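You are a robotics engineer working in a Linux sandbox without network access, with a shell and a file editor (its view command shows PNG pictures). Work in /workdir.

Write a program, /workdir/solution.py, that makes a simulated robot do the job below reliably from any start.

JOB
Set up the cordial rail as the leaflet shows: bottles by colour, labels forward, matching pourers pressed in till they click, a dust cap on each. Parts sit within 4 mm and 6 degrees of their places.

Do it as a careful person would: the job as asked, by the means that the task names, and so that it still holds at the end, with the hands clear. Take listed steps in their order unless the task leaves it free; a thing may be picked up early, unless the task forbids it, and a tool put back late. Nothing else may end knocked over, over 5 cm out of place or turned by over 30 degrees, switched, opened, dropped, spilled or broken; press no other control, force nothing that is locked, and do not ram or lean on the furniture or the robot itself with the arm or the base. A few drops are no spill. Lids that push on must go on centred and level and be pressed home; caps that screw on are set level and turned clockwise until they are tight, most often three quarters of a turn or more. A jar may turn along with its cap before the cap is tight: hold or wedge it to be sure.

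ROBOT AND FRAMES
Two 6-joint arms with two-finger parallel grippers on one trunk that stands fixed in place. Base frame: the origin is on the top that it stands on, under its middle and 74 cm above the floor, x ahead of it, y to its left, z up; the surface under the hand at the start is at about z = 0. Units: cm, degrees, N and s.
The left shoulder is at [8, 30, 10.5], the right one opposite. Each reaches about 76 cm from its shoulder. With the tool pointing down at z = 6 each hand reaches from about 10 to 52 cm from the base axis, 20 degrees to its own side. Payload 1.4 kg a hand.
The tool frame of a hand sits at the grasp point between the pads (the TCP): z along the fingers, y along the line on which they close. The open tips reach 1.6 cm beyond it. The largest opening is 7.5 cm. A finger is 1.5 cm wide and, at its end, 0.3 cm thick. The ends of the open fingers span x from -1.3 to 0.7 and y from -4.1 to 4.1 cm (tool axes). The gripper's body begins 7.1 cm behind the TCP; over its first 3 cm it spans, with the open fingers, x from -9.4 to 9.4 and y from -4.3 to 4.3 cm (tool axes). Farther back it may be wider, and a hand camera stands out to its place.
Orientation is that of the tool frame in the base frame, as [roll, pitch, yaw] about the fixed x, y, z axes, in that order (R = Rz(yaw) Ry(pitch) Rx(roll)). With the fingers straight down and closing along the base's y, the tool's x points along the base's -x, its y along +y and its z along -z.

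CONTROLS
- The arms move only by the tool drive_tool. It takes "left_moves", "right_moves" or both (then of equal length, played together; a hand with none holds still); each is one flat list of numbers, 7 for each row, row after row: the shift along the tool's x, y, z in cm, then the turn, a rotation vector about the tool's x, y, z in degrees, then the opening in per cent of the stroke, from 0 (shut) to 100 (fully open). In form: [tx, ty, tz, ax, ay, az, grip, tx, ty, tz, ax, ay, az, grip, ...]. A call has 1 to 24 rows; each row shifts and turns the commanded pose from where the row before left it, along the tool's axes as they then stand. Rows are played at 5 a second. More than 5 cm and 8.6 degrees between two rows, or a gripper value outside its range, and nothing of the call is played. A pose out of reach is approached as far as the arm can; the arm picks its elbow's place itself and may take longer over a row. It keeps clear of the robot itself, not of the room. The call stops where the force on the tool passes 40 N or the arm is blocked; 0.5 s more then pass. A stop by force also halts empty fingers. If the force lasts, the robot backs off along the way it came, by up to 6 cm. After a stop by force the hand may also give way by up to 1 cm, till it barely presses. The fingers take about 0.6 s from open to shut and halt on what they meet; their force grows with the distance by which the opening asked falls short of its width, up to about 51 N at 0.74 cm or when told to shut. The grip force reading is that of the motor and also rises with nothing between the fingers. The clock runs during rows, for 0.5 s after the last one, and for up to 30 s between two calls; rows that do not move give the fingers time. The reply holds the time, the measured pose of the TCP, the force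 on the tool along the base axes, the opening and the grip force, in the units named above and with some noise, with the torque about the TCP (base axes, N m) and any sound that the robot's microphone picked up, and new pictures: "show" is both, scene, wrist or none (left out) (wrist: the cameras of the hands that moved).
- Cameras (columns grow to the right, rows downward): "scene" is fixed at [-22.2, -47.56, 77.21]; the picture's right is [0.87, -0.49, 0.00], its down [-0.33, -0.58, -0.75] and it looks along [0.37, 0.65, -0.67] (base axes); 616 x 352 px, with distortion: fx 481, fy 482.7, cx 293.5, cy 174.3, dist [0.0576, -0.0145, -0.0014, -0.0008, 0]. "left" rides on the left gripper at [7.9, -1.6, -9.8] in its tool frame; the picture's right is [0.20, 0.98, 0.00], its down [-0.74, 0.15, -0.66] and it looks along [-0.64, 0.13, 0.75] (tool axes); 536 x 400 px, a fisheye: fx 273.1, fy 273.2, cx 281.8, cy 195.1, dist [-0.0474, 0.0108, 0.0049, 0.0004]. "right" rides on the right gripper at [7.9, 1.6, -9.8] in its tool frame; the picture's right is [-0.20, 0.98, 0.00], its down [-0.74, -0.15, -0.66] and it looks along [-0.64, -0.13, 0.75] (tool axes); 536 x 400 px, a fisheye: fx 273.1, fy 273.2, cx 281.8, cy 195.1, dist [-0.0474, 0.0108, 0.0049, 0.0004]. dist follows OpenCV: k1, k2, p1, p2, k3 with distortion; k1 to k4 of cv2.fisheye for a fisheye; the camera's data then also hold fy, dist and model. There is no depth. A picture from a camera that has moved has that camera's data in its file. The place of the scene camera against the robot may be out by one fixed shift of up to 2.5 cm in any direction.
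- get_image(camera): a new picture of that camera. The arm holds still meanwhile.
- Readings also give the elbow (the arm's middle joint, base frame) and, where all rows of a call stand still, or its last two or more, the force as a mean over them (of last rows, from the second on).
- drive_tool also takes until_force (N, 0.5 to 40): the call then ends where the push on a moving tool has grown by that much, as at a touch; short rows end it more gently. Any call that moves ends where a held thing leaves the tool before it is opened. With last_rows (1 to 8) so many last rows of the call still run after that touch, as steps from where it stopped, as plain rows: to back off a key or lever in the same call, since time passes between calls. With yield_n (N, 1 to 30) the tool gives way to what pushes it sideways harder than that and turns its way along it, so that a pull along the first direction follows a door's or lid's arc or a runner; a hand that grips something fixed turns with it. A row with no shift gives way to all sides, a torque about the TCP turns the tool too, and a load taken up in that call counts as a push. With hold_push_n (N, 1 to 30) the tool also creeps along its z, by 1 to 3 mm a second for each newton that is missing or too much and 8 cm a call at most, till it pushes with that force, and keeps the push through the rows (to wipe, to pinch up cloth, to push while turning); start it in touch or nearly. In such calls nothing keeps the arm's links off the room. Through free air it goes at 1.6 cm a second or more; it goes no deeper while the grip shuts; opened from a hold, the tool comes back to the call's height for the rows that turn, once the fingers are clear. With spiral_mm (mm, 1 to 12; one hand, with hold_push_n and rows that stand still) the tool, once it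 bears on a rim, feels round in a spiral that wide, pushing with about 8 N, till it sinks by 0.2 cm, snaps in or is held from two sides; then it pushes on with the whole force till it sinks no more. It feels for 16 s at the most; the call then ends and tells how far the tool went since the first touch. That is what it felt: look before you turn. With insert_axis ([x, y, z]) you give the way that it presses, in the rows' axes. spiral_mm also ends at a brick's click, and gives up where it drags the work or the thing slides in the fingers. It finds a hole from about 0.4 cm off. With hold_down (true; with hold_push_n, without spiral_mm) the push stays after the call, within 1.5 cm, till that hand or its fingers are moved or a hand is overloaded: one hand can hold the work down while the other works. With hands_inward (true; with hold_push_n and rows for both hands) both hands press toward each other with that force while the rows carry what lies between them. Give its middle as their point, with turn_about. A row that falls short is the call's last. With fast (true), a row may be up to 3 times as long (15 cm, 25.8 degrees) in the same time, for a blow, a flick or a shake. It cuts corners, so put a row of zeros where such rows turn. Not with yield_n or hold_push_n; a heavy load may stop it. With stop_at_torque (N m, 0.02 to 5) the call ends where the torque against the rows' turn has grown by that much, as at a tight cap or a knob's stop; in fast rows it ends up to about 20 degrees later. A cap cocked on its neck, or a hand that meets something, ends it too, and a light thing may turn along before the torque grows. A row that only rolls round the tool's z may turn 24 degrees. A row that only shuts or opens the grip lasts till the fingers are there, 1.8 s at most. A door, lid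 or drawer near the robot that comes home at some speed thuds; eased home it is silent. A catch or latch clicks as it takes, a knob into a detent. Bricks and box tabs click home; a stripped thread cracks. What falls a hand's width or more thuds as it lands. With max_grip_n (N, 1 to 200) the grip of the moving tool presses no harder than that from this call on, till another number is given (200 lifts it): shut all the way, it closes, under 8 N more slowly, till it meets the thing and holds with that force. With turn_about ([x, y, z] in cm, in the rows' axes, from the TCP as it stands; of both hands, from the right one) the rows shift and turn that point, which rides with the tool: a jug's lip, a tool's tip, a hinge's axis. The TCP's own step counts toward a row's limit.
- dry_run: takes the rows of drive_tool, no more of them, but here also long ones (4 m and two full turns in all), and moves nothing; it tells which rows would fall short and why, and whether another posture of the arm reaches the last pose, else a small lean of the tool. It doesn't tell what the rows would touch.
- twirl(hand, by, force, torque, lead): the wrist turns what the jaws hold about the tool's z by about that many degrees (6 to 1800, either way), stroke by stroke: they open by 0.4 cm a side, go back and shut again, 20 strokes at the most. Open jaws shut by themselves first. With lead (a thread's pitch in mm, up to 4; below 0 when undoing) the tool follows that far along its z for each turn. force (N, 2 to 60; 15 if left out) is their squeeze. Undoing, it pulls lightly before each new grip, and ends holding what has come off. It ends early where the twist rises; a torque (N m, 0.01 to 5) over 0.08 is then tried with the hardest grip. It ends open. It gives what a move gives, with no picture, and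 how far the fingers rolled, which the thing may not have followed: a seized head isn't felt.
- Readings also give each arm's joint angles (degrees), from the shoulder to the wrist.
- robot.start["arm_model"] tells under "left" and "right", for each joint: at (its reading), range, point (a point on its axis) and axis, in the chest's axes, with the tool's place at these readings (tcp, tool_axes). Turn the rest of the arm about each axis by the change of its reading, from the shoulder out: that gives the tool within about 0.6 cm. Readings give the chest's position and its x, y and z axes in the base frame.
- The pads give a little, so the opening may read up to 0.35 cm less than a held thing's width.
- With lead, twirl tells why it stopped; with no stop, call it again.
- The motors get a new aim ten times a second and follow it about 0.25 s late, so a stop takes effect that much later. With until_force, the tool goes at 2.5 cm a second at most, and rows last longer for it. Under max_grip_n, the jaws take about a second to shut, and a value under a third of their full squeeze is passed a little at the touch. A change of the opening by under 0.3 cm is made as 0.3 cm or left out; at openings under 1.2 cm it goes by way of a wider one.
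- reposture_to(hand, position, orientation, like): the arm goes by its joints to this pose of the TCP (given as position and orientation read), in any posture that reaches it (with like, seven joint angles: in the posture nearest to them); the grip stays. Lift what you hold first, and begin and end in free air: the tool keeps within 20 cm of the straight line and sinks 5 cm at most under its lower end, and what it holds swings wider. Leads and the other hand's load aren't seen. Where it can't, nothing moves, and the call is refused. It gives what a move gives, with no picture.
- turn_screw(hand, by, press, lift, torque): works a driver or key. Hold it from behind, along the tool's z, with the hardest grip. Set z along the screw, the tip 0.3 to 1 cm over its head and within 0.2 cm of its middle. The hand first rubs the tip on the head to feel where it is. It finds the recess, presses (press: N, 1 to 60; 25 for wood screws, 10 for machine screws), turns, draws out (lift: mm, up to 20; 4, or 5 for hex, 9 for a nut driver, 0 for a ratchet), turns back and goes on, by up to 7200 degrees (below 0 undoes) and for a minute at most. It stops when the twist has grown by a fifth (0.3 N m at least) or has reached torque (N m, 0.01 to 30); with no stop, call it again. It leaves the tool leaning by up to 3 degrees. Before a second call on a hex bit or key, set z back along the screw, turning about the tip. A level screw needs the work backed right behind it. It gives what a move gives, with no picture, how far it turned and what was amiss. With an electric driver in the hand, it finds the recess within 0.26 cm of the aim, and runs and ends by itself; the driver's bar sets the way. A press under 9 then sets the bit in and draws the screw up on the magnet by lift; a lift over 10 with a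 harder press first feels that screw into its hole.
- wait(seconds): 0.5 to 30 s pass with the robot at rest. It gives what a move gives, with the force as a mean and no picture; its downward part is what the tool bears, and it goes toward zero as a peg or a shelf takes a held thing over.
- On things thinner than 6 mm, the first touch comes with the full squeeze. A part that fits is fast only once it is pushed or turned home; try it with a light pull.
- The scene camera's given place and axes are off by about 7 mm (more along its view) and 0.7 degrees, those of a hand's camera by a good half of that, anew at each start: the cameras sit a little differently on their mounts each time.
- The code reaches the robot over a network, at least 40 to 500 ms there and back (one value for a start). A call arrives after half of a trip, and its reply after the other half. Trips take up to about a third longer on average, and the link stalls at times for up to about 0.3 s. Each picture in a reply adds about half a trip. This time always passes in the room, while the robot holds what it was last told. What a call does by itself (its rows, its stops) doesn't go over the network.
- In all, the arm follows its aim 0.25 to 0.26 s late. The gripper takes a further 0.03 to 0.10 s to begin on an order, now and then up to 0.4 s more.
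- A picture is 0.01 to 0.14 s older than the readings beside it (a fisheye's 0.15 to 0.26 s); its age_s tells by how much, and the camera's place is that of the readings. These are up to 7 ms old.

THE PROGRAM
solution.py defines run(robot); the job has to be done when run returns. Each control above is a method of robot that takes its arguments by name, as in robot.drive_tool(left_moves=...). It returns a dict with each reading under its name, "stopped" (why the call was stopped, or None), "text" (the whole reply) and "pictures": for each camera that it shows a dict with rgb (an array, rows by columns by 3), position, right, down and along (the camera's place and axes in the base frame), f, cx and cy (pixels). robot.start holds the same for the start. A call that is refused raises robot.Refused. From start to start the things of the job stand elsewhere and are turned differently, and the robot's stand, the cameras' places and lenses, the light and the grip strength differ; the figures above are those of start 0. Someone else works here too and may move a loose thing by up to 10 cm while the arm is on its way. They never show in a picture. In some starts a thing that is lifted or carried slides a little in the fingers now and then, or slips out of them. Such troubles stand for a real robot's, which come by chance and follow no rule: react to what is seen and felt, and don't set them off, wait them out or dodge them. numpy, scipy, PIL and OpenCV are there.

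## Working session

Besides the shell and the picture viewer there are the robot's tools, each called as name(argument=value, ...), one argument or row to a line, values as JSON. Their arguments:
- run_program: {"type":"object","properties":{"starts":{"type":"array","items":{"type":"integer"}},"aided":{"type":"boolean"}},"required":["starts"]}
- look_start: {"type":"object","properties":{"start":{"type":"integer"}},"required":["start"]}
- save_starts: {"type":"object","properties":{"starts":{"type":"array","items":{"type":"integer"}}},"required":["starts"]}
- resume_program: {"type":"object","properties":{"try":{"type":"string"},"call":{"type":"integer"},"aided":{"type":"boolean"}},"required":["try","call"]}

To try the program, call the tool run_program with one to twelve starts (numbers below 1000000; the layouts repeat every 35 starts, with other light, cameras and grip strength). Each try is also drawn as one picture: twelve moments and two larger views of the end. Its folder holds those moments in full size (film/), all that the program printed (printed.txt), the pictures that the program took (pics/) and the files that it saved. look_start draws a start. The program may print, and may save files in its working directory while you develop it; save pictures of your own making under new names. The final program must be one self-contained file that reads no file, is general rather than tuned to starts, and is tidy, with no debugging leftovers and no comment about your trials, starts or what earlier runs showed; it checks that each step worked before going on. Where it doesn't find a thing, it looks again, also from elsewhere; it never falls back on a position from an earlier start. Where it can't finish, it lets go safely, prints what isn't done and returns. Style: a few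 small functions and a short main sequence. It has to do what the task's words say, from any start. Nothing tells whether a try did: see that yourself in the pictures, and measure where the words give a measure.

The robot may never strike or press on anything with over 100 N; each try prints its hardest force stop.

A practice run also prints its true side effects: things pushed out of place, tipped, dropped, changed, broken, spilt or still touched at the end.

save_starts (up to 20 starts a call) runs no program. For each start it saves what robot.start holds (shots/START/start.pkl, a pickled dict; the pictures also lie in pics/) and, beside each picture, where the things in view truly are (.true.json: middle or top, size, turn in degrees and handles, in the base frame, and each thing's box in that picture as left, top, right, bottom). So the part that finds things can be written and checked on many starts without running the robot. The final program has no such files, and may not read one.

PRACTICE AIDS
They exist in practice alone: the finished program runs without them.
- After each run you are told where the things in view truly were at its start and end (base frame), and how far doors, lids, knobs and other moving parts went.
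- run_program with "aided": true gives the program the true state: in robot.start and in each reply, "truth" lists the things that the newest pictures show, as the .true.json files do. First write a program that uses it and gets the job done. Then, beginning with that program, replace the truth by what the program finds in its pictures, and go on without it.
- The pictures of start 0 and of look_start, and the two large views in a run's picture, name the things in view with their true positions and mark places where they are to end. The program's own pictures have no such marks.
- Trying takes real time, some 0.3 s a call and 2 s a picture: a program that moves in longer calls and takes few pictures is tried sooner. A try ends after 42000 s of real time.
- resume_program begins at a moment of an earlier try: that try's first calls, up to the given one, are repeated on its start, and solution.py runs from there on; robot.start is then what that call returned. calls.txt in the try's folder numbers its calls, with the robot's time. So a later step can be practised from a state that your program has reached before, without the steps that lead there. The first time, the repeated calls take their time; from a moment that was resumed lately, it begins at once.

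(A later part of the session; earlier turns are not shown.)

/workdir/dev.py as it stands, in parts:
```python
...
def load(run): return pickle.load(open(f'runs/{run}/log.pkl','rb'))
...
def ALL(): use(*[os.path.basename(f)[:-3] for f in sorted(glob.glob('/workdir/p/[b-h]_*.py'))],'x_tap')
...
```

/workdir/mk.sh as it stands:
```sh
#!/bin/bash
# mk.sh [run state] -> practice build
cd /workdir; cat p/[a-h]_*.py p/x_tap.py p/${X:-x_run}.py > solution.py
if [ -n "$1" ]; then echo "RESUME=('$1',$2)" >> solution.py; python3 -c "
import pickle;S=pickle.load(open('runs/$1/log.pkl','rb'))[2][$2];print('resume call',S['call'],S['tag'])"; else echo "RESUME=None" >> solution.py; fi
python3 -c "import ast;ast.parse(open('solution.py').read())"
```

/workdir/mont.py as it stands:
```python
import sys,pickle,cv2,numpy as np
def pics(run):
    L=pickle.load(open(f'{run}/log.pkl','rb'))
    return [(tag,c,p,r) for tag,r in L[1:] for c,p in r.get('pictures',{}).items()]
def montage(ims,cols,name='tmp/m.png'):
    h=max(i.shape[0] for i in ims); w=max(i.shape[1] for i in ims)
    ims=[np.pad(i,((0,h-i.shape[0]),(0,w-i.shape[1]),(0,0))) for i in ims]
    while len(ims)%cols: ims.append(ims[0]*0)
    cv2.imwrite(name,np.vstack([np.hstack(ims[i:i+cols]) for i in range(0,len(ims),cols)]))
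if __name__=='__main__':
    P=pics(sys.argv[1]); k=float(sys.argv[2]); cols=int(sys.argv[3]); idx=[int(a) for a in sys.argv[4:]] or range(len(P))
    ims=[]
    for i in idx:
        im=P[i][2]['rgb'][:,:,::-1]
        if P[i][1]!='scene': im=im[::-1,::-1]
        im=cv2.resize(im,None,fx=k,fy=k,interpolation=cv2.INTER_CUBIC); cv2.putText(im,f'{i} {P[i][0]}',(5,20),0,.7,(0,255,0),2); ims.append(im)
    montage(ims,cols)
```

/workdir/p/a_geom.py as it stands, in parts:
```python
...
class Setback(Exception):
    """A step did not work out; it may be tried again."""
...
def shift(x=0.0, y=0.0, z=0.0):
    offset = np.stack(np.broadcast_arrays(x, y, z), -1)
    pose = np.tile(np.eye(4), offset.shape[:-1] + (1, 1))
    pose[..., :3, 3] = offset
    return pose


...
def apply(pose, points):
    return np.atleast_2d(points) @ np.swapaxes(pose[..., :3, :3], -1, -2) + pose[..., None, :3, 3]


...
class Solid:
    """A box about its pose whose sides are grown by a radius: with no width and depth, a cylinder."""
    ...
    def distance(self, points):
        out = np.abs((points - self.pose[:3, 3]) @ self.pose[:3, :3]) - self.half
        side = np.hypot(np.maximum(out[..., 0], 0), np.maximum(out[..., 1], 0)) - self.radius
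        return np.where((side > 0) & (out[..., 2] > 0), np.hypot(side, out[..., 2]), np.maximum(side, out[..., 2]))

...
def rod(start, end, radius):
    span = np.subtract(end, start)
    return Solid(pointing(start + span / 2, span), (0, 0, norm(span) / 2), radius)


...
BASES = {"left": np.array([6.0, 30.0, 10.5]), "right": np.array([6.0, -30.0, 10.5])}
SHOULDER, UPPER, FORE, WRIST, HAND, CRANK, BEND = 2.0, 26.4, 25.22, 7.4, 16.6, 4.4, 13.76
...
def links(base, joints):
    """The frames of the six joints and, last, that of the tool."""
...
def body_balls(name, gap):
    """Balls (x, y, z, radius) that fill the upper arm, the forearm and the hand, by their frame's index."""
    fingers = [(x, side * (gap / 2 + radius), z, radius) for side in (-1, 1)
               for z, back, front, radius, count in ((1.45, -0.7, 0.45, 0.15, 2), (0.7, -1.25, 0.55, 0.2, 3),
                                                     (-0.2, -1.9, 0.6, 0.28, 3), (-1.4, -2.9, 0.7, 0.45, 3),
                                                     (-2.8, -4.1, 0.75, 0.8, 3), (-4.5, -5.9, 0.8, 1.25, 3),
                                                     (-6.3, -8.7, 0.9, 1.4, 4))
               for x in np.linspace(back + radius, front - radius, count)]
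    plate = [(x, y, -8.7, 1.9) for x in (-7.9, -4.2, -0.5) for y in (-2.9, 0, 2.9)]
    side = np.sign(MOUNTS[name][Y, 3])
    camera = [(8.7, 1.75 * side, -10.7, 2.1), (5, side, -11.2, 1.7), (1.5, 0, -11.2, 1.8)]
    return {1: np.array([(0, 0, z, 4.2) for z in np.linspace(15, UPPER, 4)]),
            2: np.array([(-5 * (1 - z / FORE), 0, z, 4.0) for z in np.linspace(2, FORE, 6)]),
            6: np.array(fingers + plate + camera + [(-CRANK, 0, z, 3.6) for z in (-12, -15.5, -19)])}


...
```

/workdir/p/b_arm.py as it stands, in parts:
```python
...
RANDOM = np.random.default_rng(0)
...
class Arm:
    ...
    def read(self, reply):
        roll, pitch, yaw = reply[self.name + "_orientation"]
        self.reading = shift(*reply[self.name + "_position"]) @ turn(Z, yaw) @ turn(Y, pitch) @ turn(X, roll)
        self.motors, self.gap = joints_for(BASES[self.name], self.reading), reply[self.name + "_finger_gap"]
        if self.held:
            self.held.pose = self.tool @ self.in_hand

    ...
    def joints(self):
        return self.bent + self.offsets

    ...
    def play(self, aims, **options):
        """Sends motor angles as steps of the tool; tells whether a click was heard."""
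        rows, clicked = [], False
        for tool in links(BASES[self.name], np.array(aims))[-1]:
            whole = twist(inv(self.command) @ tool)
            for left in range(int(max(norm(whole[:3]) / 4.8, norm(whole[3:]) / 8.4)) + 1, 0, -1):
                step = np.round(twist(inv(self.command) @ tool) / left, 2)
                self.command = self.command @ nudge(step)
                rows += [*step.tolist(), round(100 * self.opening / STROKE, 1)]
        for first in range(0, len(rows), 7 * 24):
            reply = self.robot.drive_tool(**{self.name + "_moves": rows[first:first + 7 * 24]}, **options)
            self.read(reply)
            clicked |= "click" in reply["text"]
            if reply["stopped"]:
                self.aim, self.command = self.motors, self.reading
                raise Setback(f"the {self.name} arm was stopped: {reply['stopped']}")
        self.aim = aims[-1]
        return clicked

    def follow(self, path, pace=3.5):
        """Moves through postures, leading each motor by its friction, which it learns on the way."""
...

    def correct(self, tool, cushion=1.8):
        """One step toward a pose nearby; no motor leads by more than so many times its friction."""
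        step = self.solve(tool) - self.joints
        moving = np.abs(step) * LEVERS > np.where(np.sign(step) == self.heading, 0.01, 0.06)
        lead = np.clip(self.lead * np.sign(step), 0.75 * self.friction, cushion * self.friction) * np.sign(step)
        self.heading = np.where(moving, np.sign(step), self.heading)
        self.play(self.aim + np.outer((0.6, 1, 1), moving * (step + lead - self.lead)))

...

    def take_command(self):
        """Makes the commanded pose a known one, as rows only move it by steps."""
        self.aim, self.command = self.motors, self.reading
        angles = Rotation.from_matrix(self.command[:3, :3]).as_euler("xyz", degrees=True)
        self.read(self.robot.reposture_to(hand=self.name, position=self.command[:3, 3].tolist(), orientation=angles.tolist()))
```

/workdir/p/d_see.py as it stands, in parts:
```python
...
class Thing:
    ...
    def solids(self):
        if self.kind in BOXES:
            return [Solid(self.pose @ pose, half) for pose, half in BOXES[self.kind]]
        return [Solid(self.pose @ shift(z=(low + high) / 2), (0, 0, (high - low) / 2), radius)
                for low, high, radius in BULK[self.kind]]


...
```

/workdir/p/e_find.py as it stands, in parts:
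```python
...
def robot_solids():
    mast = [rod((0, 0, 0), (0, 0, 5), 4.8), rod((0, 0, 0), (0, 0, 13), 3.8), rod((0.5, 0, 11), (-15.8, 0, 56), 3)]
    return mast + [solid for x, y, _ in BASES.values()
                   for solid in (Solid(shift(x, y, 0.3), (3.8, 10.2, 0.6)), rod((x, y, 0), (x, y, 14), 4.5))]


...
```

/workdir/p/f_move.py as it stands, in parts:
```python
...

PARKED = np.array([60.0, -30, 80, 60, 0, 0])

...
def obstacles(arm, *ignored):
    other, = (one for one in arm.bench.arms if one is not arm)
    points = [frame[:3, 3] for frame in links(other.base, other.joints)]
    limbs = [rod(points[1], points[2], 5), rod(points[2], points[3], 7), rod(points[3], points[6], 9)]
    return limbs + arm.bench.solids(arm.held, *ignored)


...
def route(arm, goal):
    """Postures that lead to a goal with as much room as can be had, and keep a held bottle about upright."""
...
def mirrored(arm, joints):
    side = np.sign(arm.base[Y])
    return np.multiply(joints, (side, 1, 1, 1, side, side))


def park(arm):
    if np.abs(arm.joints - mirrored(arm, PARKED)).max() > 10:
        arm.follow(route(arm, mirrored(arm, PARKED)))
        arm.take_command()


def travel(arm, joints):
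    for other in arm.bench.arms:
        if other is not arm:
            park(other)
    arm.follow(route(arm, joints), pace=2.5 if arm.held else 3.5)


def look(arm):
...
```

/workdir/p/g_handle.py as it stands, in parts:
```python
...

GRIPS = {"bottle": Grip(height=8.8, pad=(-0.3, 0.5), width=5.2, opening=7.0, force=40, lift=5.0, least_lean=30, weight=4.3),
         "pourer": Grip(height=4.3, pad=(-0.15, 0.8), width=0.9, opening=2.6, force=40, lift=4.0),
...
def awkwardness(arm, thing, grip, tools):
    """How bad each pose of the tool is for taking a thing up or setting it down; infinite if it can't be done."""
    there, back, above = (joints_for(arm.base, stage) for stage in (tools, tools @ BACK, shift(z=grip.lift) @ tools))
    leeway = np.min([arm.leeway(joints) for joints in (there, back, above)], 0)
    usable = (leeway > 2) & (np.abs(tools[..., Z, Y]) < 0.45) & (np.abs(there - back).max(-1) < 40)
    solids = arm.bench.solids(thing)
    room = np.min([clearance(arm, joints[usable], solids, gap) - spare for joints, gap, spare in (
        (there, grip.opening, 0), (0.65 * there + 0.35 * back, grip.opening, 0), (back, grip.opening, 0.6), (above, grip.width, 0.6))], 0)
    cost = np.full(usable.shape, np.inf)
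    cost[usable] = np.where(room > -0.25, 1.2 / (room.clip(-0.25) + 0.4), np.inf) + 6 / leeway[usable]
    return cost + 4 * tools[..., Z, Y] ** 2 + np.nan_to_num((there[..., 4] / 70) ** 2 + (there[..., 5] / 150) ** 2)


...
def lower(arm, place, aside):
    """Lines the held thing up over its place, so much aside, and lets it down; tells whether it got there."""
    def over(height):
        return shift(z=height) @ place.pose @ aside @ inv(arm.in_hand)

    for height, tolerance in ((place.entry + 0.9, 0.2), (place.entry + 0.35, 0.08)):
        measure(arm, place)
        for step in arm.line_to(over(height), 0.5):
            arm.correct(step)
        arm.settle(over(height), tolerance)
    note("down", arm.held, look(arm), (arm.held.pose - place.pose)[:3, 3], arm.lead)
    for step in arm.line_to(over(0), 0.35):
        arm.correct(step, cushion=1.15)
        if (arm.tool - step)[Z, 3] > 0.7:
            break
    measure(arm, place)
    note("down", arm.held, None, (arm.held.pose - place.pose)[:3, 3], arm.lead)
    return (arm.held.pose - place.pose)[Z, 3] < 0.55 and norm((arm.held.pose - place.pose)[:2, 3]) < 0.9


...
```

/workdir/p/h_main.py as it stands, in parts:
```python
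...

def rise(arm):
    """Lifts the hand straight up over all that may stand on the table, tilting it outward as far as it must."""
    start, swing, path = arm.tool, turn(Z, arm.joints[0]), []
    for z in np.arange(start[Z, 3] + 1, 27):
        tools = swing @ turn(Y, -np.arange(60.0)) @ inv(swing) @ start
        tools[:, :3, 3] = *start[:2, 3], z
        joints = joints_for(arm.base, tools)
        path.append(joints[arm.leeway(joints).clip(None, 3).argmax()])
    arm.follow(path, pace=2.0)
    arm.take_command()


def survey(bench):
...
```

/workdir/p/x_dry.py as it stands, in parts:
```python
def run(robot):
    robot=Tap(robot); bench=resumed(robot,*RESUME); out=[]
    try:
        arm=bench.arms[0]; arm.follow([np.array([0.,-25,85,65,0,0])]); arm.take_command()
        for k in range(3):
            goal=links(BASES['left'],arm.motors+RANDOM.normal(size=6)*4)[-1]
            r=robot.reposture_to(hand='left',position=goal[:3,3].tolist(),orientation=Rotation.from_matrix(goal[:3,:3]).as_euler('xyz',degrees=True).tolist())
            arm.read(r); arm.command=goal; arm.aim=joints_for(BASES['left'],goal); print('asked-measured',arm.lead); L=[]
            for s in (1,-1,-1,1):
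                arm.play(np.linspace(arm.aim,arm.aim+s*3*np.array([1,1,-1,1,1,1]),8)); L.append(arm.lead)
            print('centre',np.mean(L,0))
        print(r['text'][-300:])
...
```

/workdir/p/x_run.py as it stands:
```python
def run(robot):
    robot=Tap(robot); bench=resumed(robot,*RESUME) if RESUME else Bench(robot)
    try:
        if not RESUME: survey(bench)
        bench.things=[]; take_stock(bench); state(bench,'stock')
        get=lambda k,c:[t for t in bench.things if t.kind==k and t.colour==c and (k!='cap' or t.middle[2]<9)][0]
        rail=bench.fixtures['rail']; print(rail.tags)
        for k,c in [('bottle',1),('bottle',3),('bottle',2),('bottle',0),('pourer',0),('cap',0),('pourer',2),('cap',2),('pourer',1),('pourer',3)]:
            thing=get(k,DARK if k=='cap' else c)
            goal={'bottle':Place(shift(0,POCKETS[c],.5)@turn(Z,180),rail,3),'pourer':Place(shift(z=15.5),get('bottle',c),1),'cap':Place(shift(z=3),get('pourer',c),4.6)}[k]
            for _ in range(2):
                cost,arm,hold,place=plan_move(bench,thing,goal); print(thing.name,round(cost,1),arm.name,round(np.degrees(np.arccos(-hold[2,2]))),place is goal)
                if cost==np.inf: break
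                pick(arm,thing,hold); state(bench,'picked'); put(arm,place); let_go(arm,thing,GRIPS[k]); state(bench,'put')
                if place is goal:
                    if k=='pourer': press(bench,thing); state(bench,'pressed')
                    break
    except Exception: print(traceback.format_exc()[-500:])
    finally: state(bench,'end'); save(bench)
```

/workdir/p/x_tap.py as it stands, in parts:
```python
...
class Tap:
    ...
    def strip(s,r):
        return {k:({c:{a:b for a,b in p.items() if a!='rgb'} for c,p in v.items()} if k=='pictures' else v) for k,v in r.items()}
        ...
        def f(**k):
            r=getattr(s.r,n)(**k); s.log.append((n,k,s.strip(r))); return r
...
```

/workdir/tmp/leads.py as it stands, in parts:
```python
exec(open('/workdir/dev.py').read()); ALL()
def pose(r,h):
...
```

```bash
cd /workdir && cat > tmp/t3.py <<'EOF'
exec(open('/workdir/dev.py').read()); ALL()
import re
D=pickle.load(open('runs/015_start2/dry.pkl','rb')); print(len(D)); print(open('runs/015_start2/printed.txt').read()[-600:])
from collections import Counter
print(Counter(re.sub(r'[-\d.]+','',re.search(r'\(row \d+: ([^;]*)',t).group(1)) if 'short' in t else t for _,_,t,_ in D))
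E=[]
for n,(J,room,t,om) in enumerate(D):
    m=re.search(r'\(row (\d+): ([^;]*); short by ([\d.]+) cm',t)
    if m:
        k=int(m.group(1))-1-float(m.group(3)); 
        if k<11: print('early',t[:150]); continue
        j=np.array([np.interp(k,np.arange(len(J)),c) for c in J.T]); hit=m.group(2)
    else: j=J[-1]; hit=None
    E.append((n%4,j,hit,om))
pickle.dump(E,open('tmp/dryE.pkl','wb'))
P=[f[:3,3] for f in links(BASES['right'],E[0][3])]
sol=robot_solids()+[rod(P[1],P[2],4),rod(P[2],P[3],4)]; names='mfoot mcol mast lplate lcol rplate rcol upper fore'.split()
for g in (0,2,3):
  R=[]
  for n,j,hit,_ in E:
    if (n if n>1 else 0)!=g: continue
    F=links(BASES['left'],j); best=min((float((d:=s.distance(apply(F[i],B[:,:3]))-B[:,3]).min()),nm,i,B[d.argmin(),:3].round(0).tolist()) for nm,s in zip(names,sol) for i,B in body_balls('left',7.5).items())
    R.append((hit or '',best))
  print(g)
  for hit,b in sorted(R): print(f'  {hit[-8:]:8} {b[0]:.1f}',*b[1:],end=';')
  print()
EOF
python3 tmp/t3.py
```

```text
260
no clear posture reaches the last pose from here; it does with the tool turned by [9.0, 4.0, 11.0] degrees about the base axes) [ 6.39  6.64  6.85  7.02  7.15  7.24  7.29  7.3   7.27  7.19  7.08  5.99  5.04  4.1   3.19  2.29  1.44  0.63 -0.32 -1.26 -2.18 -3.04 -3.82]
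left hand would fall short: row 16, 17, 18, 19, 20, 21, 22, 23 (row 16: the arm would meet the robot's body; short by 0.7 cm and 0.0 degrees; no clear posture reaches the last pose from here) [ 6.08  6.05  6.03  6.    5.98  5.95  5.92  5.9   5.87  5.84  5.81  5.79  4.92  3.98  3.05  2.12  1.21  0.32 -0.54 -1.35 -2.08 -2.68 -3.38]

Counter({"the arm would meet the robot's body": 142, 'every row is in reach': 70, 'the arm would meet the other arm': 48})
0
           -2.4 mast 6 [9.0, -2.0, -11.0];           -2.2 mast 6 [9.0, -2.0, -11.0];           -2.2 mast 6 [-0.0, -5.0, -6.0];           -2.0 mast 6 [-5.0, -5.0, -4.0];           -2.0 mast 6 [-7.0, -5.0, -6.0];           -2.0 mast 6 [-0.0, -5.0, -6.0];           -1.8 mast 6 [9.0, -2.0, -11.0];           -1.6 mcol 6 [9.0, -2.0, -11.0];           -1.2 mcol 6 [0.0, -4.0, -0.0];           -1.0 mast 6 [-8.0, -3.0, -9.0];           -0.9 mcol 6 [-0.0, -5.0, -6.0];           -0.9 mcol 6 [9.0, -2.0, -11.0];           -0.9 mcol 6 [-8.0, 0.0, -9.0];           -0.8 mast 6 [0.0, -4.0, 1.0];           -0.8 mcol 6 [-0.0, -5.0, -6.0];           -0.7 mcol 6 [-0.0, -5.0, -6.0];           -0.7 mcol 6 [9.0, -2.0, -11.0];           -0.6 mcol 6 [-1.0, -4.0, 1.0];           -0.6 mast 6 [-0.0, -5.0, -6.0];           -0.6 mcol 6 [-5.0, -5.0, -6.0];           -0.6 mast 6 [9.0, -2.0, -11.0];           -0.6 mast 6 [0.0, 4.0, 1.0];           -0.4 mcol 6 [0.0, -4.0, 1.0];           -0.3 mcol 6 [-8.0, 0.0, -9.0];           -0.2 mcol 6 [-0.0, -5.0, -3.0];           -0.1 mast 6 [5.0, -1.0, -11.0];           -0.1 mcol 6 [-5.0, -5.0, -6.0];           -0.1 mcol 6 [-8.0, 0.0, -9.0];           -0.1 mcol 6 [-3.0, -5.0, -3.0];           -0.0 mast 6 [9.0, -2.0, -11.0];           -0.0 mcol 6 [0.0, -4.0, 1.0];           -0.0 mast 6 [9.0, -2.0, -11.0];           0.1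 lplate 6 [9.0, -2.0, -11.0];           0.1 mast 6 [-8.0, -3.0, -9.0];           0.2 mcol 6 [-0.0, -5.0, -6.0];           0.2 mast 6 [-0.0, -5.0, -6.0];           0.2 mcol 6 [-7.0, -5.0, -6.0];           0.2 mcol 6 [9.0, -2.0, -11.0];           0.3 mcol 6 [-0.0, -5.0, -6.0];           0.4 mfoot 6 [-0.0, -5.0, -4.0];           0.4 mcol 6 [-3.0, -5.0, -6.0];           0.4 mast 6 [-8.0, 3.0, -9.0];           0.5 mcol 6 [-8.0, 3.0, -9.0];           0.5 mast 6 [0.0, -4.0, 1.0];           0.5 mcol 6 [-5.0, 5.0, -4.0];           0.6 mcol 6 [-0.0, -5.0, -3.0];           0.7 mfoot 6 [9.0, -2.0, -11.0];           0.7 mcol 6 [-0.0, -5.0, -6.0];           0.7 mast 6 [9.0, -2.0, -11.0];           0.8 mcol 6 [9.0, -2.0, -11.0];           0.8 mcol 6 [9.0, -2.0, -11.0];           0.9 mcol 6 [-7.0, -5.0, -6.0];           0.9 mcol 6 [-0.0, -5.0, -6.0];           0.9 mcol 6 [-0.0, -3.0, -9.0];           0.9 mast 6 [9.0, -2.0, -11.0];           0.9 mast 6 [-8.0, 0.0, -9.0];           0.9 mcol 6 [-8.0, 0.0, -9.0];           0.9 mcol 6 [-5.0, -5.0, -6.0];  ther arm 5.4 mast 6 [9.0, -2.0, -11.0];  ther arm 6.7 lcol 1 [0.0, 0.0, 15.0];  t's body -3.0 mast 6 [-4.0, 0.0, -19.0];  t's body -2.6 mast 6 [9.0, -2.0, -11.0];  t's body -2.3 mcol 6 [9.0, -2.0, -11.0];  t's body -2.2 mcol 6 [-0.0, -5.0, -3.0];  t's body -2.0 mcol 6 [9.0, -2.0, -11.0];  t's body -1.9 mcol 6 [-0.0, -5.0, -4.0];  t's body -1.9 mcol 6 [9.0, -2.0, -11.0];  t's body -1.9 mcol 6 [-3.0, -5.0, -4.0];  t's body -1.8 mast 6 [-0.0, -5.0, -4.0];  t's body -1.8 mast 6 [0.0, -4.0, 1.0];  t's body -1.7 mcol 6 [-0.0, -5.0, -6.0];  t's body -1.7 mast 6 [-8.0, -3.0, -9.0];  t's body -1.7 mcol 6 [9.0, -2.0, -11.0];  t's body -1.7 mcol 6 [9.0, -2.0, -11.0];  t's body -1.7 mast 6 [-0.0, -5.0, -6.0];  t's body -1.7 mast 6 [-0.0, -5.0, -6.0];  t's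 body -1.6 mast 6 [-8.0, 3.0, -9.0];  t's body -1.5 mcol 6 [-0.0, -5.0, -6.0];  t's body -1.4 mcol 6 [-0.0, -5.0, -4.0];  t's body -1.4 mcol 6 [9.0, -2.0, -11.0];  t's body -1.4 mcol 6 [-7.0, -5.0, -6.0];  t's body -1.3 mcol 6 [-3.0, -5.0, -6.0];  t's body -1.1 mast 6 [-8.0, -3.0, -9.0];  t's body -1.1 mast 6 [9.0, -2.0, -11.0];  t's body -1.0 mcol 6 [9.0, -2.0, -11.0];  t's body -1.0 mast 6 [-7.0, 5.0, -6.0];  t's body -1.0 mast 6 [-7.0, -5.0, -6.0];  t's body -1.0 mast 6 [-8.0, -3.0, -9.0];  t's body -1.0 mast 6 [-8.0, 0.0, -9.0];  t's body -0.8 mcol 6 [-3.0, -5.0, -6.0];  t's body -0.8 mast 6 [-8.0, -3.0, -9.0];  t's body -0.7 mast 6 [-8.0, -3.0, -9.0];  t's body -0.6 mcol 6 [-7.0, -5.0, -6.0];  t's body -0.6 mcol 6 [-2.0, -4.0, -0.0];  t's body -0.6 mcol 6 [-3.0, -5.0, -6.0];  t's body -0.6 mcol 6 [-8.0, 3.0, -9.0];  t's body -0.6 mcol 6 [-0.0, -5.0, -6.0];  t's body -0.5 mcol 6 [-7.0, -5.0, -6.0];  t's body -0.4 mast 6 [-7.0, -5.0, -6.0];  t's body -0.3 mcol 6 [-0.0, -5.0, -6.0];  t's body -0.3 mcol 6 [-7.0, -5.0, -6.0];  t's body -0.2 mcol 6 [-7.0, -5.0, -6.0];  t's body -0.2 mfoot 6 [9.0, -2.0, -11.0];  t's body -0.1 mcol 6 [-7.0, -5.0, -6.0];  t's body -0.0 mfoot 6 [9.0, -2.0, -11.0];  t's body 0.0 mfoot 6 [9.0, -2.0, -11.0];  t's body 0.1 mfoot 6 [9.0, -2.0, -11.0];  t's body 0.1 mcol 6 [-5.0, -5.0, -4.0];  t's body 0.1 mfoot 6 [-0.0, -5.0, -6.0];  t's body 0.2 mcol 6 [-0.0, -5.0, -6.0];  t's body 0.2 mcol 6 [-0.0, -5.0, -6.0];  t's body 0.3 mcol 6 [-5.0, -5.0, -4.0];  t's body 0.3 mcol 6 [9.0, -2.0, -11.0];  t's body 0.4 mfoot 6 [9.0, -2.0, -11.0];  t's body 0.4 mfoot 6 [0.0, -4.0, 1.0];  t's body 0.5 mcol 6 [-7.0, -5.0, -6.0];  t's body 0.6 mfoot 6 [-5.0, -5.0, -6.0];  t's body 0.6 mcol 6 [-0.0, -5.0, -6.0];  t's body 0.6 mfoot 6 [-1.0, -4.0, 1.0];  t's body 0.6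 lcol 6 [9.0, -2.0, -11.0];  t's body 0.7 mfoot 6 [-1.0, -4.0, 1.0];  t's body 0.7 mfoot 6 [-1.0, -4.0, 1.0];  t's body 0.8 mfoot 6 [0.0, 4.0, 1.0];  t's body 0.8 mast 6 [-0.0, -5.0, -6.0];  t's body 0.8 mfoot 6 [0.0, -4.0, 1.0];  t's body 0.9 mfoot 6 [0.0, -4.0, 1.0];  t's body 1.2 mfoot 6 [9.0, -2.0, -11.0];  t's body 1.3 mcol 6 [-0.0, -5.0, -6.0];  t's body 2.0 lcol 6 [9.0, -2.0, -11.0];  t's body 2.0 mfoot 6 [9.0, -2.0, -11.0];
2
           -0.5 lcol 6 [9.0, -2.0, -11.0];           0.8 lcol 6 [9.0, -2.0, -11.0];           0.9 lplate 6 [0.0, 4.0, 1.0];           1.0 lcol 6 [-0.0, 5.0, -6.0];  t's body -0.2 lcol 6 [9.0, -2.0, -11.0];  t's body -0.1 lcol 6 [9.0, -2.0, -11.0];  t's body -0.0 lcol 6 [9.0, -2.0, -11.0];  t's body -0.0 lcol 6 [9.0, -2.0, -11.0];  t's body 0.0 lcol 6 [9.0, -2.0, -11.0];  t's body 0.1 lcol 6 [9.0, -2.0, -11.0];  t's body 0.3 lcol 6 [9.0, -2.0, -11.0];  t's body 0.4 lcol 6 [-7.0, -5.0, -6.0];  t's body 0.5 lcol 6 [0.0, 4.0, 1.0];  t's body 0.8 lcol 6 [-7.0, -5.0, -6.0];  t's body 0.9 lcol 6 [9.0, -2.0, -11.0];  t's body 0.9 lcol 6 [-0.0, 5.0, -6.0];  t's body 1.0 lcol 6 [9.0, -2.0, -11.0];  t's body 1.0 lcol 6 [-0.0, 5.0, -6.0];  t's body 1.1 lcol 6 [-3.0, -5.0, -6.0];  t's body 1.2 lplate 6 [-1.0, -4.0, 1.0];  t's body 1.3 lcol 6 [-0.0, -5.0, -4.0];  t's body 1.3 lcol 6 [9.0, -2.0, -11.0];  t's body 1.3 lcol 6 [-0.0, -5.0, -6.0];  t's body 1.4 lcol 6 [-0.0, -5.0, -6.0];  t's body 1.4 lcol 6 [0.0, 4.0, 1.0];  t's body 1.5 lcol 6 [9.0, -2.0, -11.0];  t's body 1.6 lcol 6 [-0.0, 5.0, -6.0];  t's body 1.6 lplate 6 [0.0, -4.0, 1.0];  t's body 1.7 lcol 6 [0.0, -4.0, 1.0];  t's body 1.7 lplate 6 [0.0, -4.0, 1.0];  t's body 1.9 lcol 6 [9.0, -2.0, -11.0];  t's body 1.9 lcol 6 [-0.0, 5.0, -6.0];  t's body 1.9 lcol 6 [-0.0, -5.0, -4.0];  t's body 1.9 lcol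 6 [-0.0, -5.0, -6.0];  t's body 1.9 lcol 6 [-7.0, -5.0, -6.0];  t's body 2.0 lcol 6 [9.0, -2.0, -11.0];  t's body 2.0 lcol 6 [-3.0, -5.0, -6.0];  t's body 2.0 lcol 6 [-7.0, 5.0, -6.0];  t's body 2.1 lcol 6 [9.0, -2.0, -11.0];  t's body 2.2 lcol 6 [-0.0, 5.0, -6.0];  t's body 2.2 lcol 6 [9.0, -2.0, -11.0];  t's body 2.2 lcol 6 [-5.0, -5.0, -6.0];  t's body 2.3 lcol 6 [-0.0, -5.0, -6.0];  t's body 2.3 lcol 6 [-7.0, 5.0, -6.0];  t's body 2.3 lcol 6 [-5.0, -5.0, -6.0];  t's body 2.3 lcol 6 [-0.0, -5.0, -4.0];  t's body 2.4 lplate 6 [-1.0, 4.0, 1.0];  t's body 2.4 lplate 6 [0.0, 4.0, 1.0];  t's body 2.5 lcol 6 [-0.0, 5.0, -4.0];  t's body 2.5 lcol 6 [-0.0, -5.0, -6.0];  t's body 2.6 lplate 6 [0.0, 4.0, 1.0];  t's body 2.8 lcol 6 [-7.0, 5.0, -6.0];  t's body 2.8 lcol 6 [9.0, -2.0, -11.0];  t's body 3.0 lplate 6 [9.0, -2.0, -11.0];  t's body 3.2 lplate 6 [0.0, -4.0, -0.0];  t's body 3.3 lplate 6 [-2.0, -4.0, -1.0];  t's body 3.4 lplate 6 [0.0, -4.0, 1.0];  t's body 3.5 lplate 6 [0.0, 4.0, -1.0];  t's body 3.6 lcol 6 [-0.0, -5.0, -6.0];  t's body 3.8 lcol 6 [-0.0, 5.0, -4.0];  t's body 3.9 lplate 6 [-1.0, 4.0, 1.0];  t's body 4.0 lcol 6 [-0.0, -5.0, -4.0];  t's body 4.0 lplate 6 [-1.0, 4.0, 1.0];  t's body 4.3 lcol 6 [-0.0, -5.0, -6.0];  t's body 4.5 lplate 6 [-1.0, 4.0, 1.0];
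3
           -0.4 upper 6 [-0.0, -5.0, -6.0];           0.1 upper 6 [-1.0, -4.0, 1.0];           0.4 rplate 6 [9.0, -2.0, -11.0];           0.5 rcol 6 [-1.0, 4.0, 1.0];           0.6 rplate 6 [9.0, -2.0, -11.0];           0.6 upper 6 [-0.0, -5.0, -6.0];           0.9 upper 6 [-7.0, -5.0, -6.0];           0.9 upper 6 [-7.0, -5.0, -6.0];  ther arm -0.6 rcol 6 [0.0, -4.0, 1.0];  ther arm -0.5 upper 6 [-4.0, 0.0, -19.0];  ther arm -0.5 upper 6 [-3.0, -5.0, -4.0];  ther arm -0.5 upper 6 [-3.0, -5.0, -4.0];  ther arm -0.4 upper 6 [-0.0, -5.0, -6.0];  ther arm -0.4 upper 6 [-0.0, -5.0, -6.0];  ther arm -0.3 upper 6 [-7.0, -5.0, -6.0];  ther arm -0.2 rcol 6 [-1.0, -4.0, 1.0];  ther arm -0.2 rcol 6 [-0.0, -5.0, -4.0];  ther arm -0.1 rcol 6 [-3.0, -5.0, -6.0];  ther arm -0.0 upper 6 [-1.0, 4.0, 1.0];  ther arm 0.2 rplate 6 [5.0, -1.0, -11.0];  ther arm 0.3 upper 6 [-7.0, -5.0, -6.0];  ther arm 0.4 upper 6 [-7.0, -5.0, -6.0];  ther arm 0.4 upper 6 [-7.0, -5.0, -6.0];  ther arm 0.5 upper 6 [-7.0, -5.0, -6.0];  ther arm 0.5 upper 6 [-8.0, -3.0, -9.0];  ther arm 0.6 upper 6 [-7.0, -5.0, -6.0];  ther arm 0.6 upper 6 [-5.0, -5.0, -4.0];  ther arm 0.8 rcol 6 [-5.0, -5.0, -6.0];  ther arm 0.9 rcol 6 [-1.0, 4.0, 1.0];  ther arm 0.9 rcol 6 [-1.0, 4.0, 1.0];  ther arm 1.0 rcol 6 [-5.0, -5.0, -6.0];  ther arm 1.2 rcol 6 [-5.0, -5.0, -6.0];  ther arm 1.2 upper 6 [-1.0, 4.0, 1.0];  ther arm 1.4 rcol 6 [-0.0, -5.0, -6.0];  ther arm 1.4 upper 6 [-7.0, -5.0, -6.0];  ther arm 1.4 rcol 6 [-1.0, -4.0, 1.0];  ther arm 1.5 rcol 6 [-5.0, -5.0, -6.0];  ther arm 1.5 rcol 6 [-1.0, -4.0, 1.0];  ther arm 1.6 upper 6 [-1.0, -4.0, 1.0];  ther arm 1.6 upper 6 [-4.0, 0.0, -19.0];  ther arm 1.6 upper 6 [-7.0, -5.0, -6.0];  ther arm 1.8 upper 6 [-3.0, -5.0, -6.0];  ther arm 2.0 upper 6 [-8.0, -3.0, -9.0];  ther arm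 2.4 rcol 6 [-4.0, 0.0, -19.0];  ther arm 2.5 upper 6 [-4.0, 0.0, -19.0];  ther arm 2.5 upper 6 [-4.0, 0.0, -19.0];  ther arm 2.6 upper 6 [-0.0, -5.0, -6.0];  ther arm 2.9 upper 6 [-0.0, -5.0, -6.0];  ther arm 3.1 upper 2 [-0.0, 0.0, 25.0];  ther arm 3.1 upper 6 [-3.0, -5.0, -6.0];  ther arm 3.3 upper 6 [-0.0, -5.0, -6.0];  ther arm 3.4 upper 6 [-4.0, 0.0, -19.0];  ther arm 4.6 upper 6 [-3.0, -5.0, -6.0];  ther arm 4.8 upper 6 [-4.0, 0.0, -19.0];  t's body 0.8 upper 6 [-7.0, 5.0, -6.0];  t's body 1.1 rplate 6 [-0.0, -5.0, -4.0];  t's body 1.4 rplate 6 [0.0, -4.0, -1.0];  t's body 1.5 rplate 6 [0.0, -4.0, 1.0];  t's body 2.0 rplate 6 [0.0, -4.0, -0.0];  t's body 2.2 rplate 6 [9.0, -2.0, -11.0];  t's body 2.7 rcol 6 [-1.0, -4.0, 1.0];  t's body 2.9 upper 6 [-4.0, 0.0, -19.0];  t's body 2.9 rcol 6 [-1.0, -4.0, 1.0];  t's body 3.1 rcol 6 [-1.0, -4.0, 1.0];  t's body 3.6 upper 6 [-7.0, 5.0, -6.0];
```

```bash
cd /workdir && cat > tmp/t4.py <<'EOF'
exec(open('/workdir/dev.py').read()); ALL()
E=pickle.load(open('tmp/dryE.pkl','rb')); P=[f[:3,3] for f in links(BASES['right'],E[0][3])]
B6=body_balls('left',7.5)[6]
def F(sel): return np.array([links(BASES['left'],j)[6] for n,j,hit,_ in E if sel(n,hit or '')])
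def go(name,T,Tf,f,p0):
    best=None
    for k in range(12):
        s=least_squares(lambda p:np.r_[f(T,p),f(Tf,p).clip(None,0),(p-p0)*.02],np.array(p0,float)+RANDOM.normal(size=len(p0))*(k>0),loss='soft_l1',f_scale=.3)
        if best is None or s.cost<best.cost: best=s
    r=f(T,best.x); print(name,best.x,'rms',r.std().round(2),np.percentile(r,[0,10,50,90,100]))
def ball(T,sol): return np.min([(s.distance(apply(T,B6[:,:3]))-B6[:,3]).min(1) for s in sol],0)
def cap(T,sol,a,b): return np.min([s.distance(apply(T,np.linspace(a,b,25))).min(1) for s in sol],0)
T,Tf=F(lambda n,h:n==2 and h),F(lambda n,h:n==2 and not h)
go('balls box',T,Tf,lambda T,p:ball(T,[Solid(shift(p[0],30,0),p[1:4])])-p[4],[6,4,10,8,1])
go('balls 2box',T,Tf,lambda T,p:ball(T,[Solid(shift(p[0],30,0),p[1:4]),Solid(shift(p[5],30,0),p[6:9])])-p[4],[6,4,10,2,1,6,4,4,12])
go('cap box',T,Tf,lambda T,p:cap(T,[Solid(shift(p[0],30,0),p[1:4])],(p[5],0,p[6]),(p[7],0,-16.6))-p[4],[6,4,10,8,5,0,0,-4.4])
go('both',T,Tf,lambda T,p:np.minimum(cap(T,[Solid(shift(p[0],30,0),p[1:4])],(p[5],0,p[6]),(p[7],0,-16.6))-p[4],ball(T,[Solid(shift(p[0],30,0),p[1:4])])-p[8]),[6,4,10,8,5,0,0,-4.4,0])
T,Tf=F(lambda n,h:n==3 and 'other' in h),F(lambda n,h:n==3 and 'other' not in h)
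up=lambda p:[rod(P[1]+p[:3],P[2]+p[3:6],0.01)]
go('balls',T,Tf,lambda T,p:ball(T,up(p))-p[6],[0,0,0,0,0,0,5])
go('cap',T,Tf,lambda T,p:cap(T,up(p),(p[7],0,p[8]),(p[9],0,p[10]))-p[6],[0,0,0,0,0,0,11,0,0,-4.4,-16.6])
def seg(T,a,b):
    from scipy.spatial.distance import cdist
    return np.array([cdist(apply(t,np.linspace(a,b,40)),np.linspace(P[1],P[2],60)).min() for t in T])
go('seg',T,Tf,lambda T,p:seg(T,(p[1],0,p[2]),(p[3],0,p[4]))-p[0],[11,0,0,-4.4,-16.6])
EOF
OMP_NUM_THREADS=1 python3 tmp/t4.py
```

```text
balls box [ 5.54  8.68 11.82 15.1  -1.66] rms 0.43 [-1.18 -0.44  0.06  0.41  1.49]
balls 2box [ 6.13  1.03  7.8   3.47  3.69  6.31  1.94  2.07 11.02] rms 0.53 [-1.62 -0.81  0.01  0.55  1.14]
cap box [ 9.22 12.06 15.98 16.7   0.   -0.39 -0.26 -1.27] rms 0.0 [-0. -0. -0. -0.  0.]
both [ 7.34  8.03 11.62 11.54  0.   10.41 -2.73 -4.03 -1.45] rms 0.34 [-0.65 -0.45 -0.    0.24  1.  ]
balls [ 7.41  2.83 -1.83  4.39  8.71  0.39 -0.59] rms 0.83 [-2.48 -0.59  0.04  1.11  2.26]
cap [  1.87   0.14  -4.22   0.71   3.77   2.56   9.75  -0.43  -5.45  -6.58 -14.6 ] rms 1.18 [-2.27 -1.65  0.28  1.72  2.31]
seg [ 11.6   -1.34  -5.7   -7.95 -14.93] rms 1.24 [-2.09 -1.52  0.3   1.82  3.08]
```

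```bash
cd /workdir && python3 - <<'EOF'
import re
def sub(f,a,b):
    s=open(f'p/{f}.py').read(); assert s.count(a)==1,(f,a,s.count(a)); open(f'p/{f}.py','w').write(s.replace(a,b))
open('ed.py','w').write('''def sub(f,a,b):
    s=open(f'/workdir/p/{f}.py').read(); assert s.count(a)==1,(f,a,s.count(a)); open(f'/workdir/p/{f}.py','w').write(s.replace(a,b))
def fun(f,name,new):
    import ast
    s=open(f'/workdir/p/{f}.py').read(); L=s.split('\\n'); N=[n for n in ast.walk(ast.parse(s)) if isinstance(n,(ast.FunctionDef,ast.ClassDef)) and n.name==name]; assert len(N)==1,(name,len(N)); n=N[0]
    a=min([n.lineno]+[d.lineno for d in n.decorator_list]); L[a-1:n.end_lineno]=new.strip('\\n').split('\\n') if new.strip() else []
    import re; open(f'/workdir/p/{f}.py','w').write(re.sub(r'\\n{3,}(    (def|@))',r'\\n\\n\\1',re.sub(r'\\n{4,}','\\n\\n\\n','\\n'.join(L))))
''')
from ed import *
sub('b_arm','''reply[self.name + "_finger_gap"]
''','''reply[self.name + "_finger_gap"]
        self.posture = reply[self.name + "_joint angles"]
''')
fun('b_arm','take_command','''
    def take_command(self):
        """Makes sure of the commanded pose, which rows only move by steps that the robot may cut short."""
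        command = links(BASES[self.name], self.aim)[-1]
        angles = Rotation.from_matrix(command[:3, :3]).as_euler("xyz", degrees=True)
        self.read(self.robot.reposture_to(hand=self.name, position=command[:3, 3].tolist(),
                                          orientation=angles.tolist(), like=self.posture))
        self.command = command
''')
sub('b_arm','''stopped: {reply['stopped']}")
''','''stopped: {reply['stopped']}")
            if "out of reach" in reply["text"]:
                raise Setback(f"the {self.name} arm fell short")
''')
sub('b_arm','''def correct(self, tool, cushion=1.8):
        """One step toward a pose nearby; no motor leads by more than so many times its friction."""''','''def correct(self, tool):
        """One step toward a pose nearby; no motor leads by much more than its friction, so a touch stays light."""''')
sub('b_arm','cushion * self.friction','2 * self.friction')
s=open('p/g_handle.py').read().replace(', cushion=1.15','').replace('weight=4.3','weight=3.4'); open('p/g_handle.py','w').write(s)
sub('f_move','PARKED = np.array([60.0, -30, 80, 60, 0, 0])','''PARKED = np.array([20.0, -52, 78, 66, 0, 0])
KEEP_OUT = [Solid(shift(x - 0.4, y), (6.5, 9.7, 14), 1.2) for x, y, _ in BASES.values()] + [rod((0, 0, 0), (0, 0, 5), 6)]''')
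sub('f_move','''    limbs = [rod(points[1], points[2], 5),''','''    limbs = [rod(points[1], points[2], 6),''')
sub('f_move','return limbs + arm.bench','return KEEP_OUT + limbs + arm.bench')
sub('f_move','''        arm.follow(route(arm, mirrored(arm, PARKED)))
        arm.take_command()
''','''        arm.follow(route(arm, mirrored(arm, PARKED)))
''')
sub('f_move','''pace=2.5 if arm.held else 3.5)
''','''pace=2.5 if arm.held else 3.5)
    arm.take_command()
''')
sub('g_handle','''    solids = arm.bench.solids(thing)
    room''','''    solids = KEEP_OUT + arm.bench.solids(thing)
    room''')
sub('a_geom','np.linspace(15, UPPER, 4)','np.linspace(19, UPPER, 3)')
sub('h_main','''    arm.follow(path, pace=2.0)
    arm.take_command()
''','''    arm.follow(path, pace=2.0)
    arm.follow([np.r_[arm.joints[0], -30, 80, 60, 0, 0], mirrored(arm, PARKED)])
    arm.take_command()
''')
sub('h_main','''        rise(arm)
        arm.follow([np.r_[arm.joints[0], PARKED[1:]], mirrored(arm, PARKED)])
''','''        rise(arm)
''')
sub('x_run',"[('bottle',1),('bottle',3),('bottle',2),('bottle',0),('pourer',0),('cap',0),('pourer',2),('cap',2),('pourer',1),('pourer',3)]","[('bottle',1),('bottle',3),('bottle',2),('bottle',0),*product(('pourer','cap'),range(4))]")
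EOF
./mk.sh
```

```text
(no output)
```

run_program(
  starts=[2,4,7],
  aided=true,
)

```text
start 2: the program ran to its end; ended at 22 s after 7 calls; force stops 0; side effects: none; picture: runs/016_start2/film.png
truly, at the start (base frame, cm): cherry cordial bottle middle [47.6, 41.9, 8.3], turned 17.0 degrees; black dust cap middle [23.9, -22.4, 3.4], turned -92.0 degrees; lemon cordial bottle middle [22.6, 11.3, 8.3], turned -112.0 degrees; black dust cap middle [43.7, -36.0, 2.6], turned 9.0 degrees; mint cordial bottle middle [19.7, 35.7, 8.3], turned -81.0 degrees; black dust cap middle [20.3, -21.8, 3.4], turned -80.0 degrees; violet cordial bottle middle [34.2, 34.7, 8.3], turned 32.0 degrees; black dust cap middle [20.3, -35.1, 2.6], turned 85.0 degrees; red pourer middle [29.9, -22.6, 4.8], turned -92.0 degrees; yellow pourer middle [36.1, -16.6, 1.5], turned -135.0 degrees; green pourer middle [32.7, -33.6, 1.5], turned -12.0 degrees; purple pourer middle [42.1, -26.8, 1.5], turned -18.0 degrees; pourer holder middle [27.3, -25.5, 1.5], turned -92.0 degrees; leaflet middle [60.1, -1.5, 13.3], turned -84.0 degrees
truly, at the end (base frame, cm): cherry cordial bottle middle [47.6, 41.9, 8.3], turned 17.0 degrees; black dust cap middle [23.9, -22.4, 3.4], turned -92.0 degrees; lemon cordial bottle middle [22.6, 11.3, 8.3], turned -112.0 degrees; black dust cap middle [43.7, -36.0, 2.6], turned 9.0 degrees; mint cordial bottle middle [19.7, 35.7, 8.3], turned -81.0 degrees; black dust cap middle [20.3, -21.8, 3.4], turned -80.0 degrees; violet cordial bottle middle [34.2, 34.7, 8.3], turned 32.0 degrees; black dust cap middle [20.3, -35.1, 2.6], turned 85.0 degrees; red pourer middle [29.9, -22.6, 4.8], turned -92.0 degrees; yellow pourer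 middle [36.1, -16.6, 1.5], turned -135.0 degrees; green pourer middle [32.7, -33.6, 1.5], turned -12.0 degrees; purple pourer middle [42.1, -26.8, 1.5], turned -18.0 degrees
on.py", line 1354, in run
    if not RESUME: survey(bench)
                   ~~~~~~^^^^^^^
  File "solution.py", line 1288, in survey
    arm.follow([mirrored(arm, (swing, *posture))], pace=4.0)
    ~~~~~~~~~~^^^^^^^^^^^^^^^^^^^^^^^^^^^^^^^^^^^^^^^^^^^^^^
  File "solution.py", line 309, in follow
    self.play(aims + aims[-1:])
    ~~~~~~~~~^^^^^^^^^^^^^^^^^^
  File "solution.py", line 295, in play
    raise Setback(f"the {self.name} arm fell short")
<run_path>.Setback: the left arm fell short

start 4: the program ran to its end; ended at 22 s after 7 calls; force stops 0; side effects: none; picture: runs/016_start4/film.png
truly, at the start (base frame, cm): cherry cordial bottle middle [39.7, 37.5, 8.3], turned 5.0 degrees; black dust cap middle [25.7, -29.7, 3.4], turned -90.0 degrees; lemon cordial bottle middle [10.8, 14.4, 8.3], turned 60.0 degrees; black dust cap middle [20.9, -44.9, 2.6], turned 157.0 degrees; mint cordial bottle middle [26.7, 43.2, 8.3], turned 85.0 degrees; black dust cap middle [20.3, -26.9, 3.4], turned -150.0 degrees; violet cordial bottle middle [39.2, 19.1, 8.3], turned 33.0 degrees; black dust cap middle [22.2, -37.9, 3.4], turned 27.0 degrees; red pourer middle [31.7, -29.8, 4.8], turned -90.0 degrees; yellow pourer middle [51.5, -36.6, 1.5], turned -6.0 degrees; green pourer middle [38.2, -46.5, 1.5], turned 103.0 degrees; purple pourer middle [41.8, -39.7, 1.5], turned -178.0 degrees; pourer holder middle [29.2, -32.8, 1.5], turned -90.0 degrees; leaflet middle [59.8, -7.9, 13.3], turned -98.0 degrees
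truly, at the end (base frame, cm): cherry cordial bottle middle [39.7, 37.5, 8.3], turned 5.0 degrees; black dust cap middle [25.7, -29.7, 3.4], turned -90.0 degrees; black dust cap middle [20.9, -44.9, 2.6], turned 157.0 degrees; mint cordial bottle middle [26.7, 43.2, 8.3], turned 85.0 degrees; black dust cap middle [20.3, -26.9, 3.4], turned -150.0 degrees; violet cordial bottle middle [39.2, 19.1, 8.3], turned 33.0 degrees; black dust cap middle [22.2, -37.9, 3.4], turned 27.0 degrees; red pourer middle [31.7, -29.8, 4.8], turned -90.0 degrees; yellow pourer middle [51.5, -36.6, 1.5], turned -6.0 degrees; green pourer middle [38.2, -46.5, 1.5], turned 103.0 degrees; purple pourer middle [41.8, -39.7, 1.5], turned -178.0 degrees
on.py", line 1354, in run
    if not RESUME: survey(bench)
                   ~~~~~~^^^^^^^
  File "solution.py", line 1288, in survey
    arm.follow([mirrored(arm, (swing, *posture))], pace=4.0)
    ~~~~~~~~~~^^^^^^^^^^^^^^^^^^^^^^^^^^^^^^^^^^^^^^^^^^^^^^
  File "solution.py", line 309, in follow
    self.play(aims + aims[-1:])
    ~~~~~~~~~^^^^^^^^^^^^^^^^^^
  File "solution.py", line 295, in play
    raise Setback(f"the {self.name} arm fell short")
<run_path>.Setback: the left arm fell short

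start 7: the program ran to its end; ended at 17 s after 5 calls; force stops 0; side effects: none; picture: runs/016_start7/film.png
truly, at the start (base frame, cm): cherry cordial bottle middle [43.9, 35.1, 8.3], turned -96.0 degrees; black dust cap middle [25.9, -26.9, 3.4], turned -84.0 degrees; lemon cordial bottle middle [18.7, 11.9, 8.3], turned 128.0 degrees; black dust cap middle [24.7, -30.6, 3.4], turned -29.0 degrees; mint cordial bottle middle [27.3, 36.4, 8.3], turned -39.0 degrees; black dust cap middle [20.9, -27.5, 3.4], turned -84.0 degrees; violet cordial bottle middle [43.4, 26.8, 8.3], turned 125.0 degrees; black dust cap middle [8.3, -43.9, 2.6], turned -1.0 degrees; red pourer middle [30.0, -21.2, 1.5], turned 180.0 degrees; yellow pourer middle [37.0, -20.4, 1.5], turned -26.0 degrees; green pourer middle [32.2, -37.7, 1.5], turned 2.0 degrees; purple pourer middle [38.7, -36.5, 1.5], turned -122.0 degrees; pourer holder middle [29.7, -29.6, 1.5], turned -84.0 degrees; leaflet middle [54.1, -2.1, 13.3], turned -86.0 degrees
truly, at the end (base frame, cm): cherry cordial bottle middle [43.9, 35.1, 8.3], turned -96.0 degrees; black dust cap middle [25.9, -26.9, 3.4], turned -84.0 degrees; lemon cordial bottle middle [18.7, 11.9, 8.3], turned 128.0 degrees; black dust cap middle [24.7, -30.6, 3.4], turned -29.0 degrees; mint cordial bottle middle [27.3, 36.4, 8.3], turned -39.0 degrees; black dust cap middle [20.9, -27.5, 3.4], turned -84.0 degrees; violet cordial bottle middle [43.4, 26.8, 8.3], turned 125.0 degrees; red pourer middle [30.0, -21.2, 1.5], turned 180.0 degrees; yellow pourer middle [37.0, -20.4, 1.5], turned -26.0 degrees; green pourer middle [32.2, -37.7, 1.5], turned 2.0 degrees; purple pourer middle [38.7, -36.5, 1.5], turned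 -122.0 degrees
y", line 1283, in survey
    rise(arm)
    ~~~~^^^^^
  File "solution.py", line 1277, in rise
    arm.follow([np.r_[arm.joints[0], -30, 80, 60, 0, 0], mirrored(arm, PARKED)])
    ~~~~~~~~~~^^^^^^^^^^^^^^^^^^^^^^^^^^^^^^^^^^^^^^^^^^^^^^^^^^^^^^^^^^^^^^^^^^
  File "solution.py", line 309, in follow
    self.play(aims + aims[-1:])
    ~~~~~~~~~^^^^^^^^^^^^^^^^^^
  File "solution.py", line 295, in play
    raise Setback(f"the {self.name} arm fell short")
<run_path>.Setback: the right arm fell short
```

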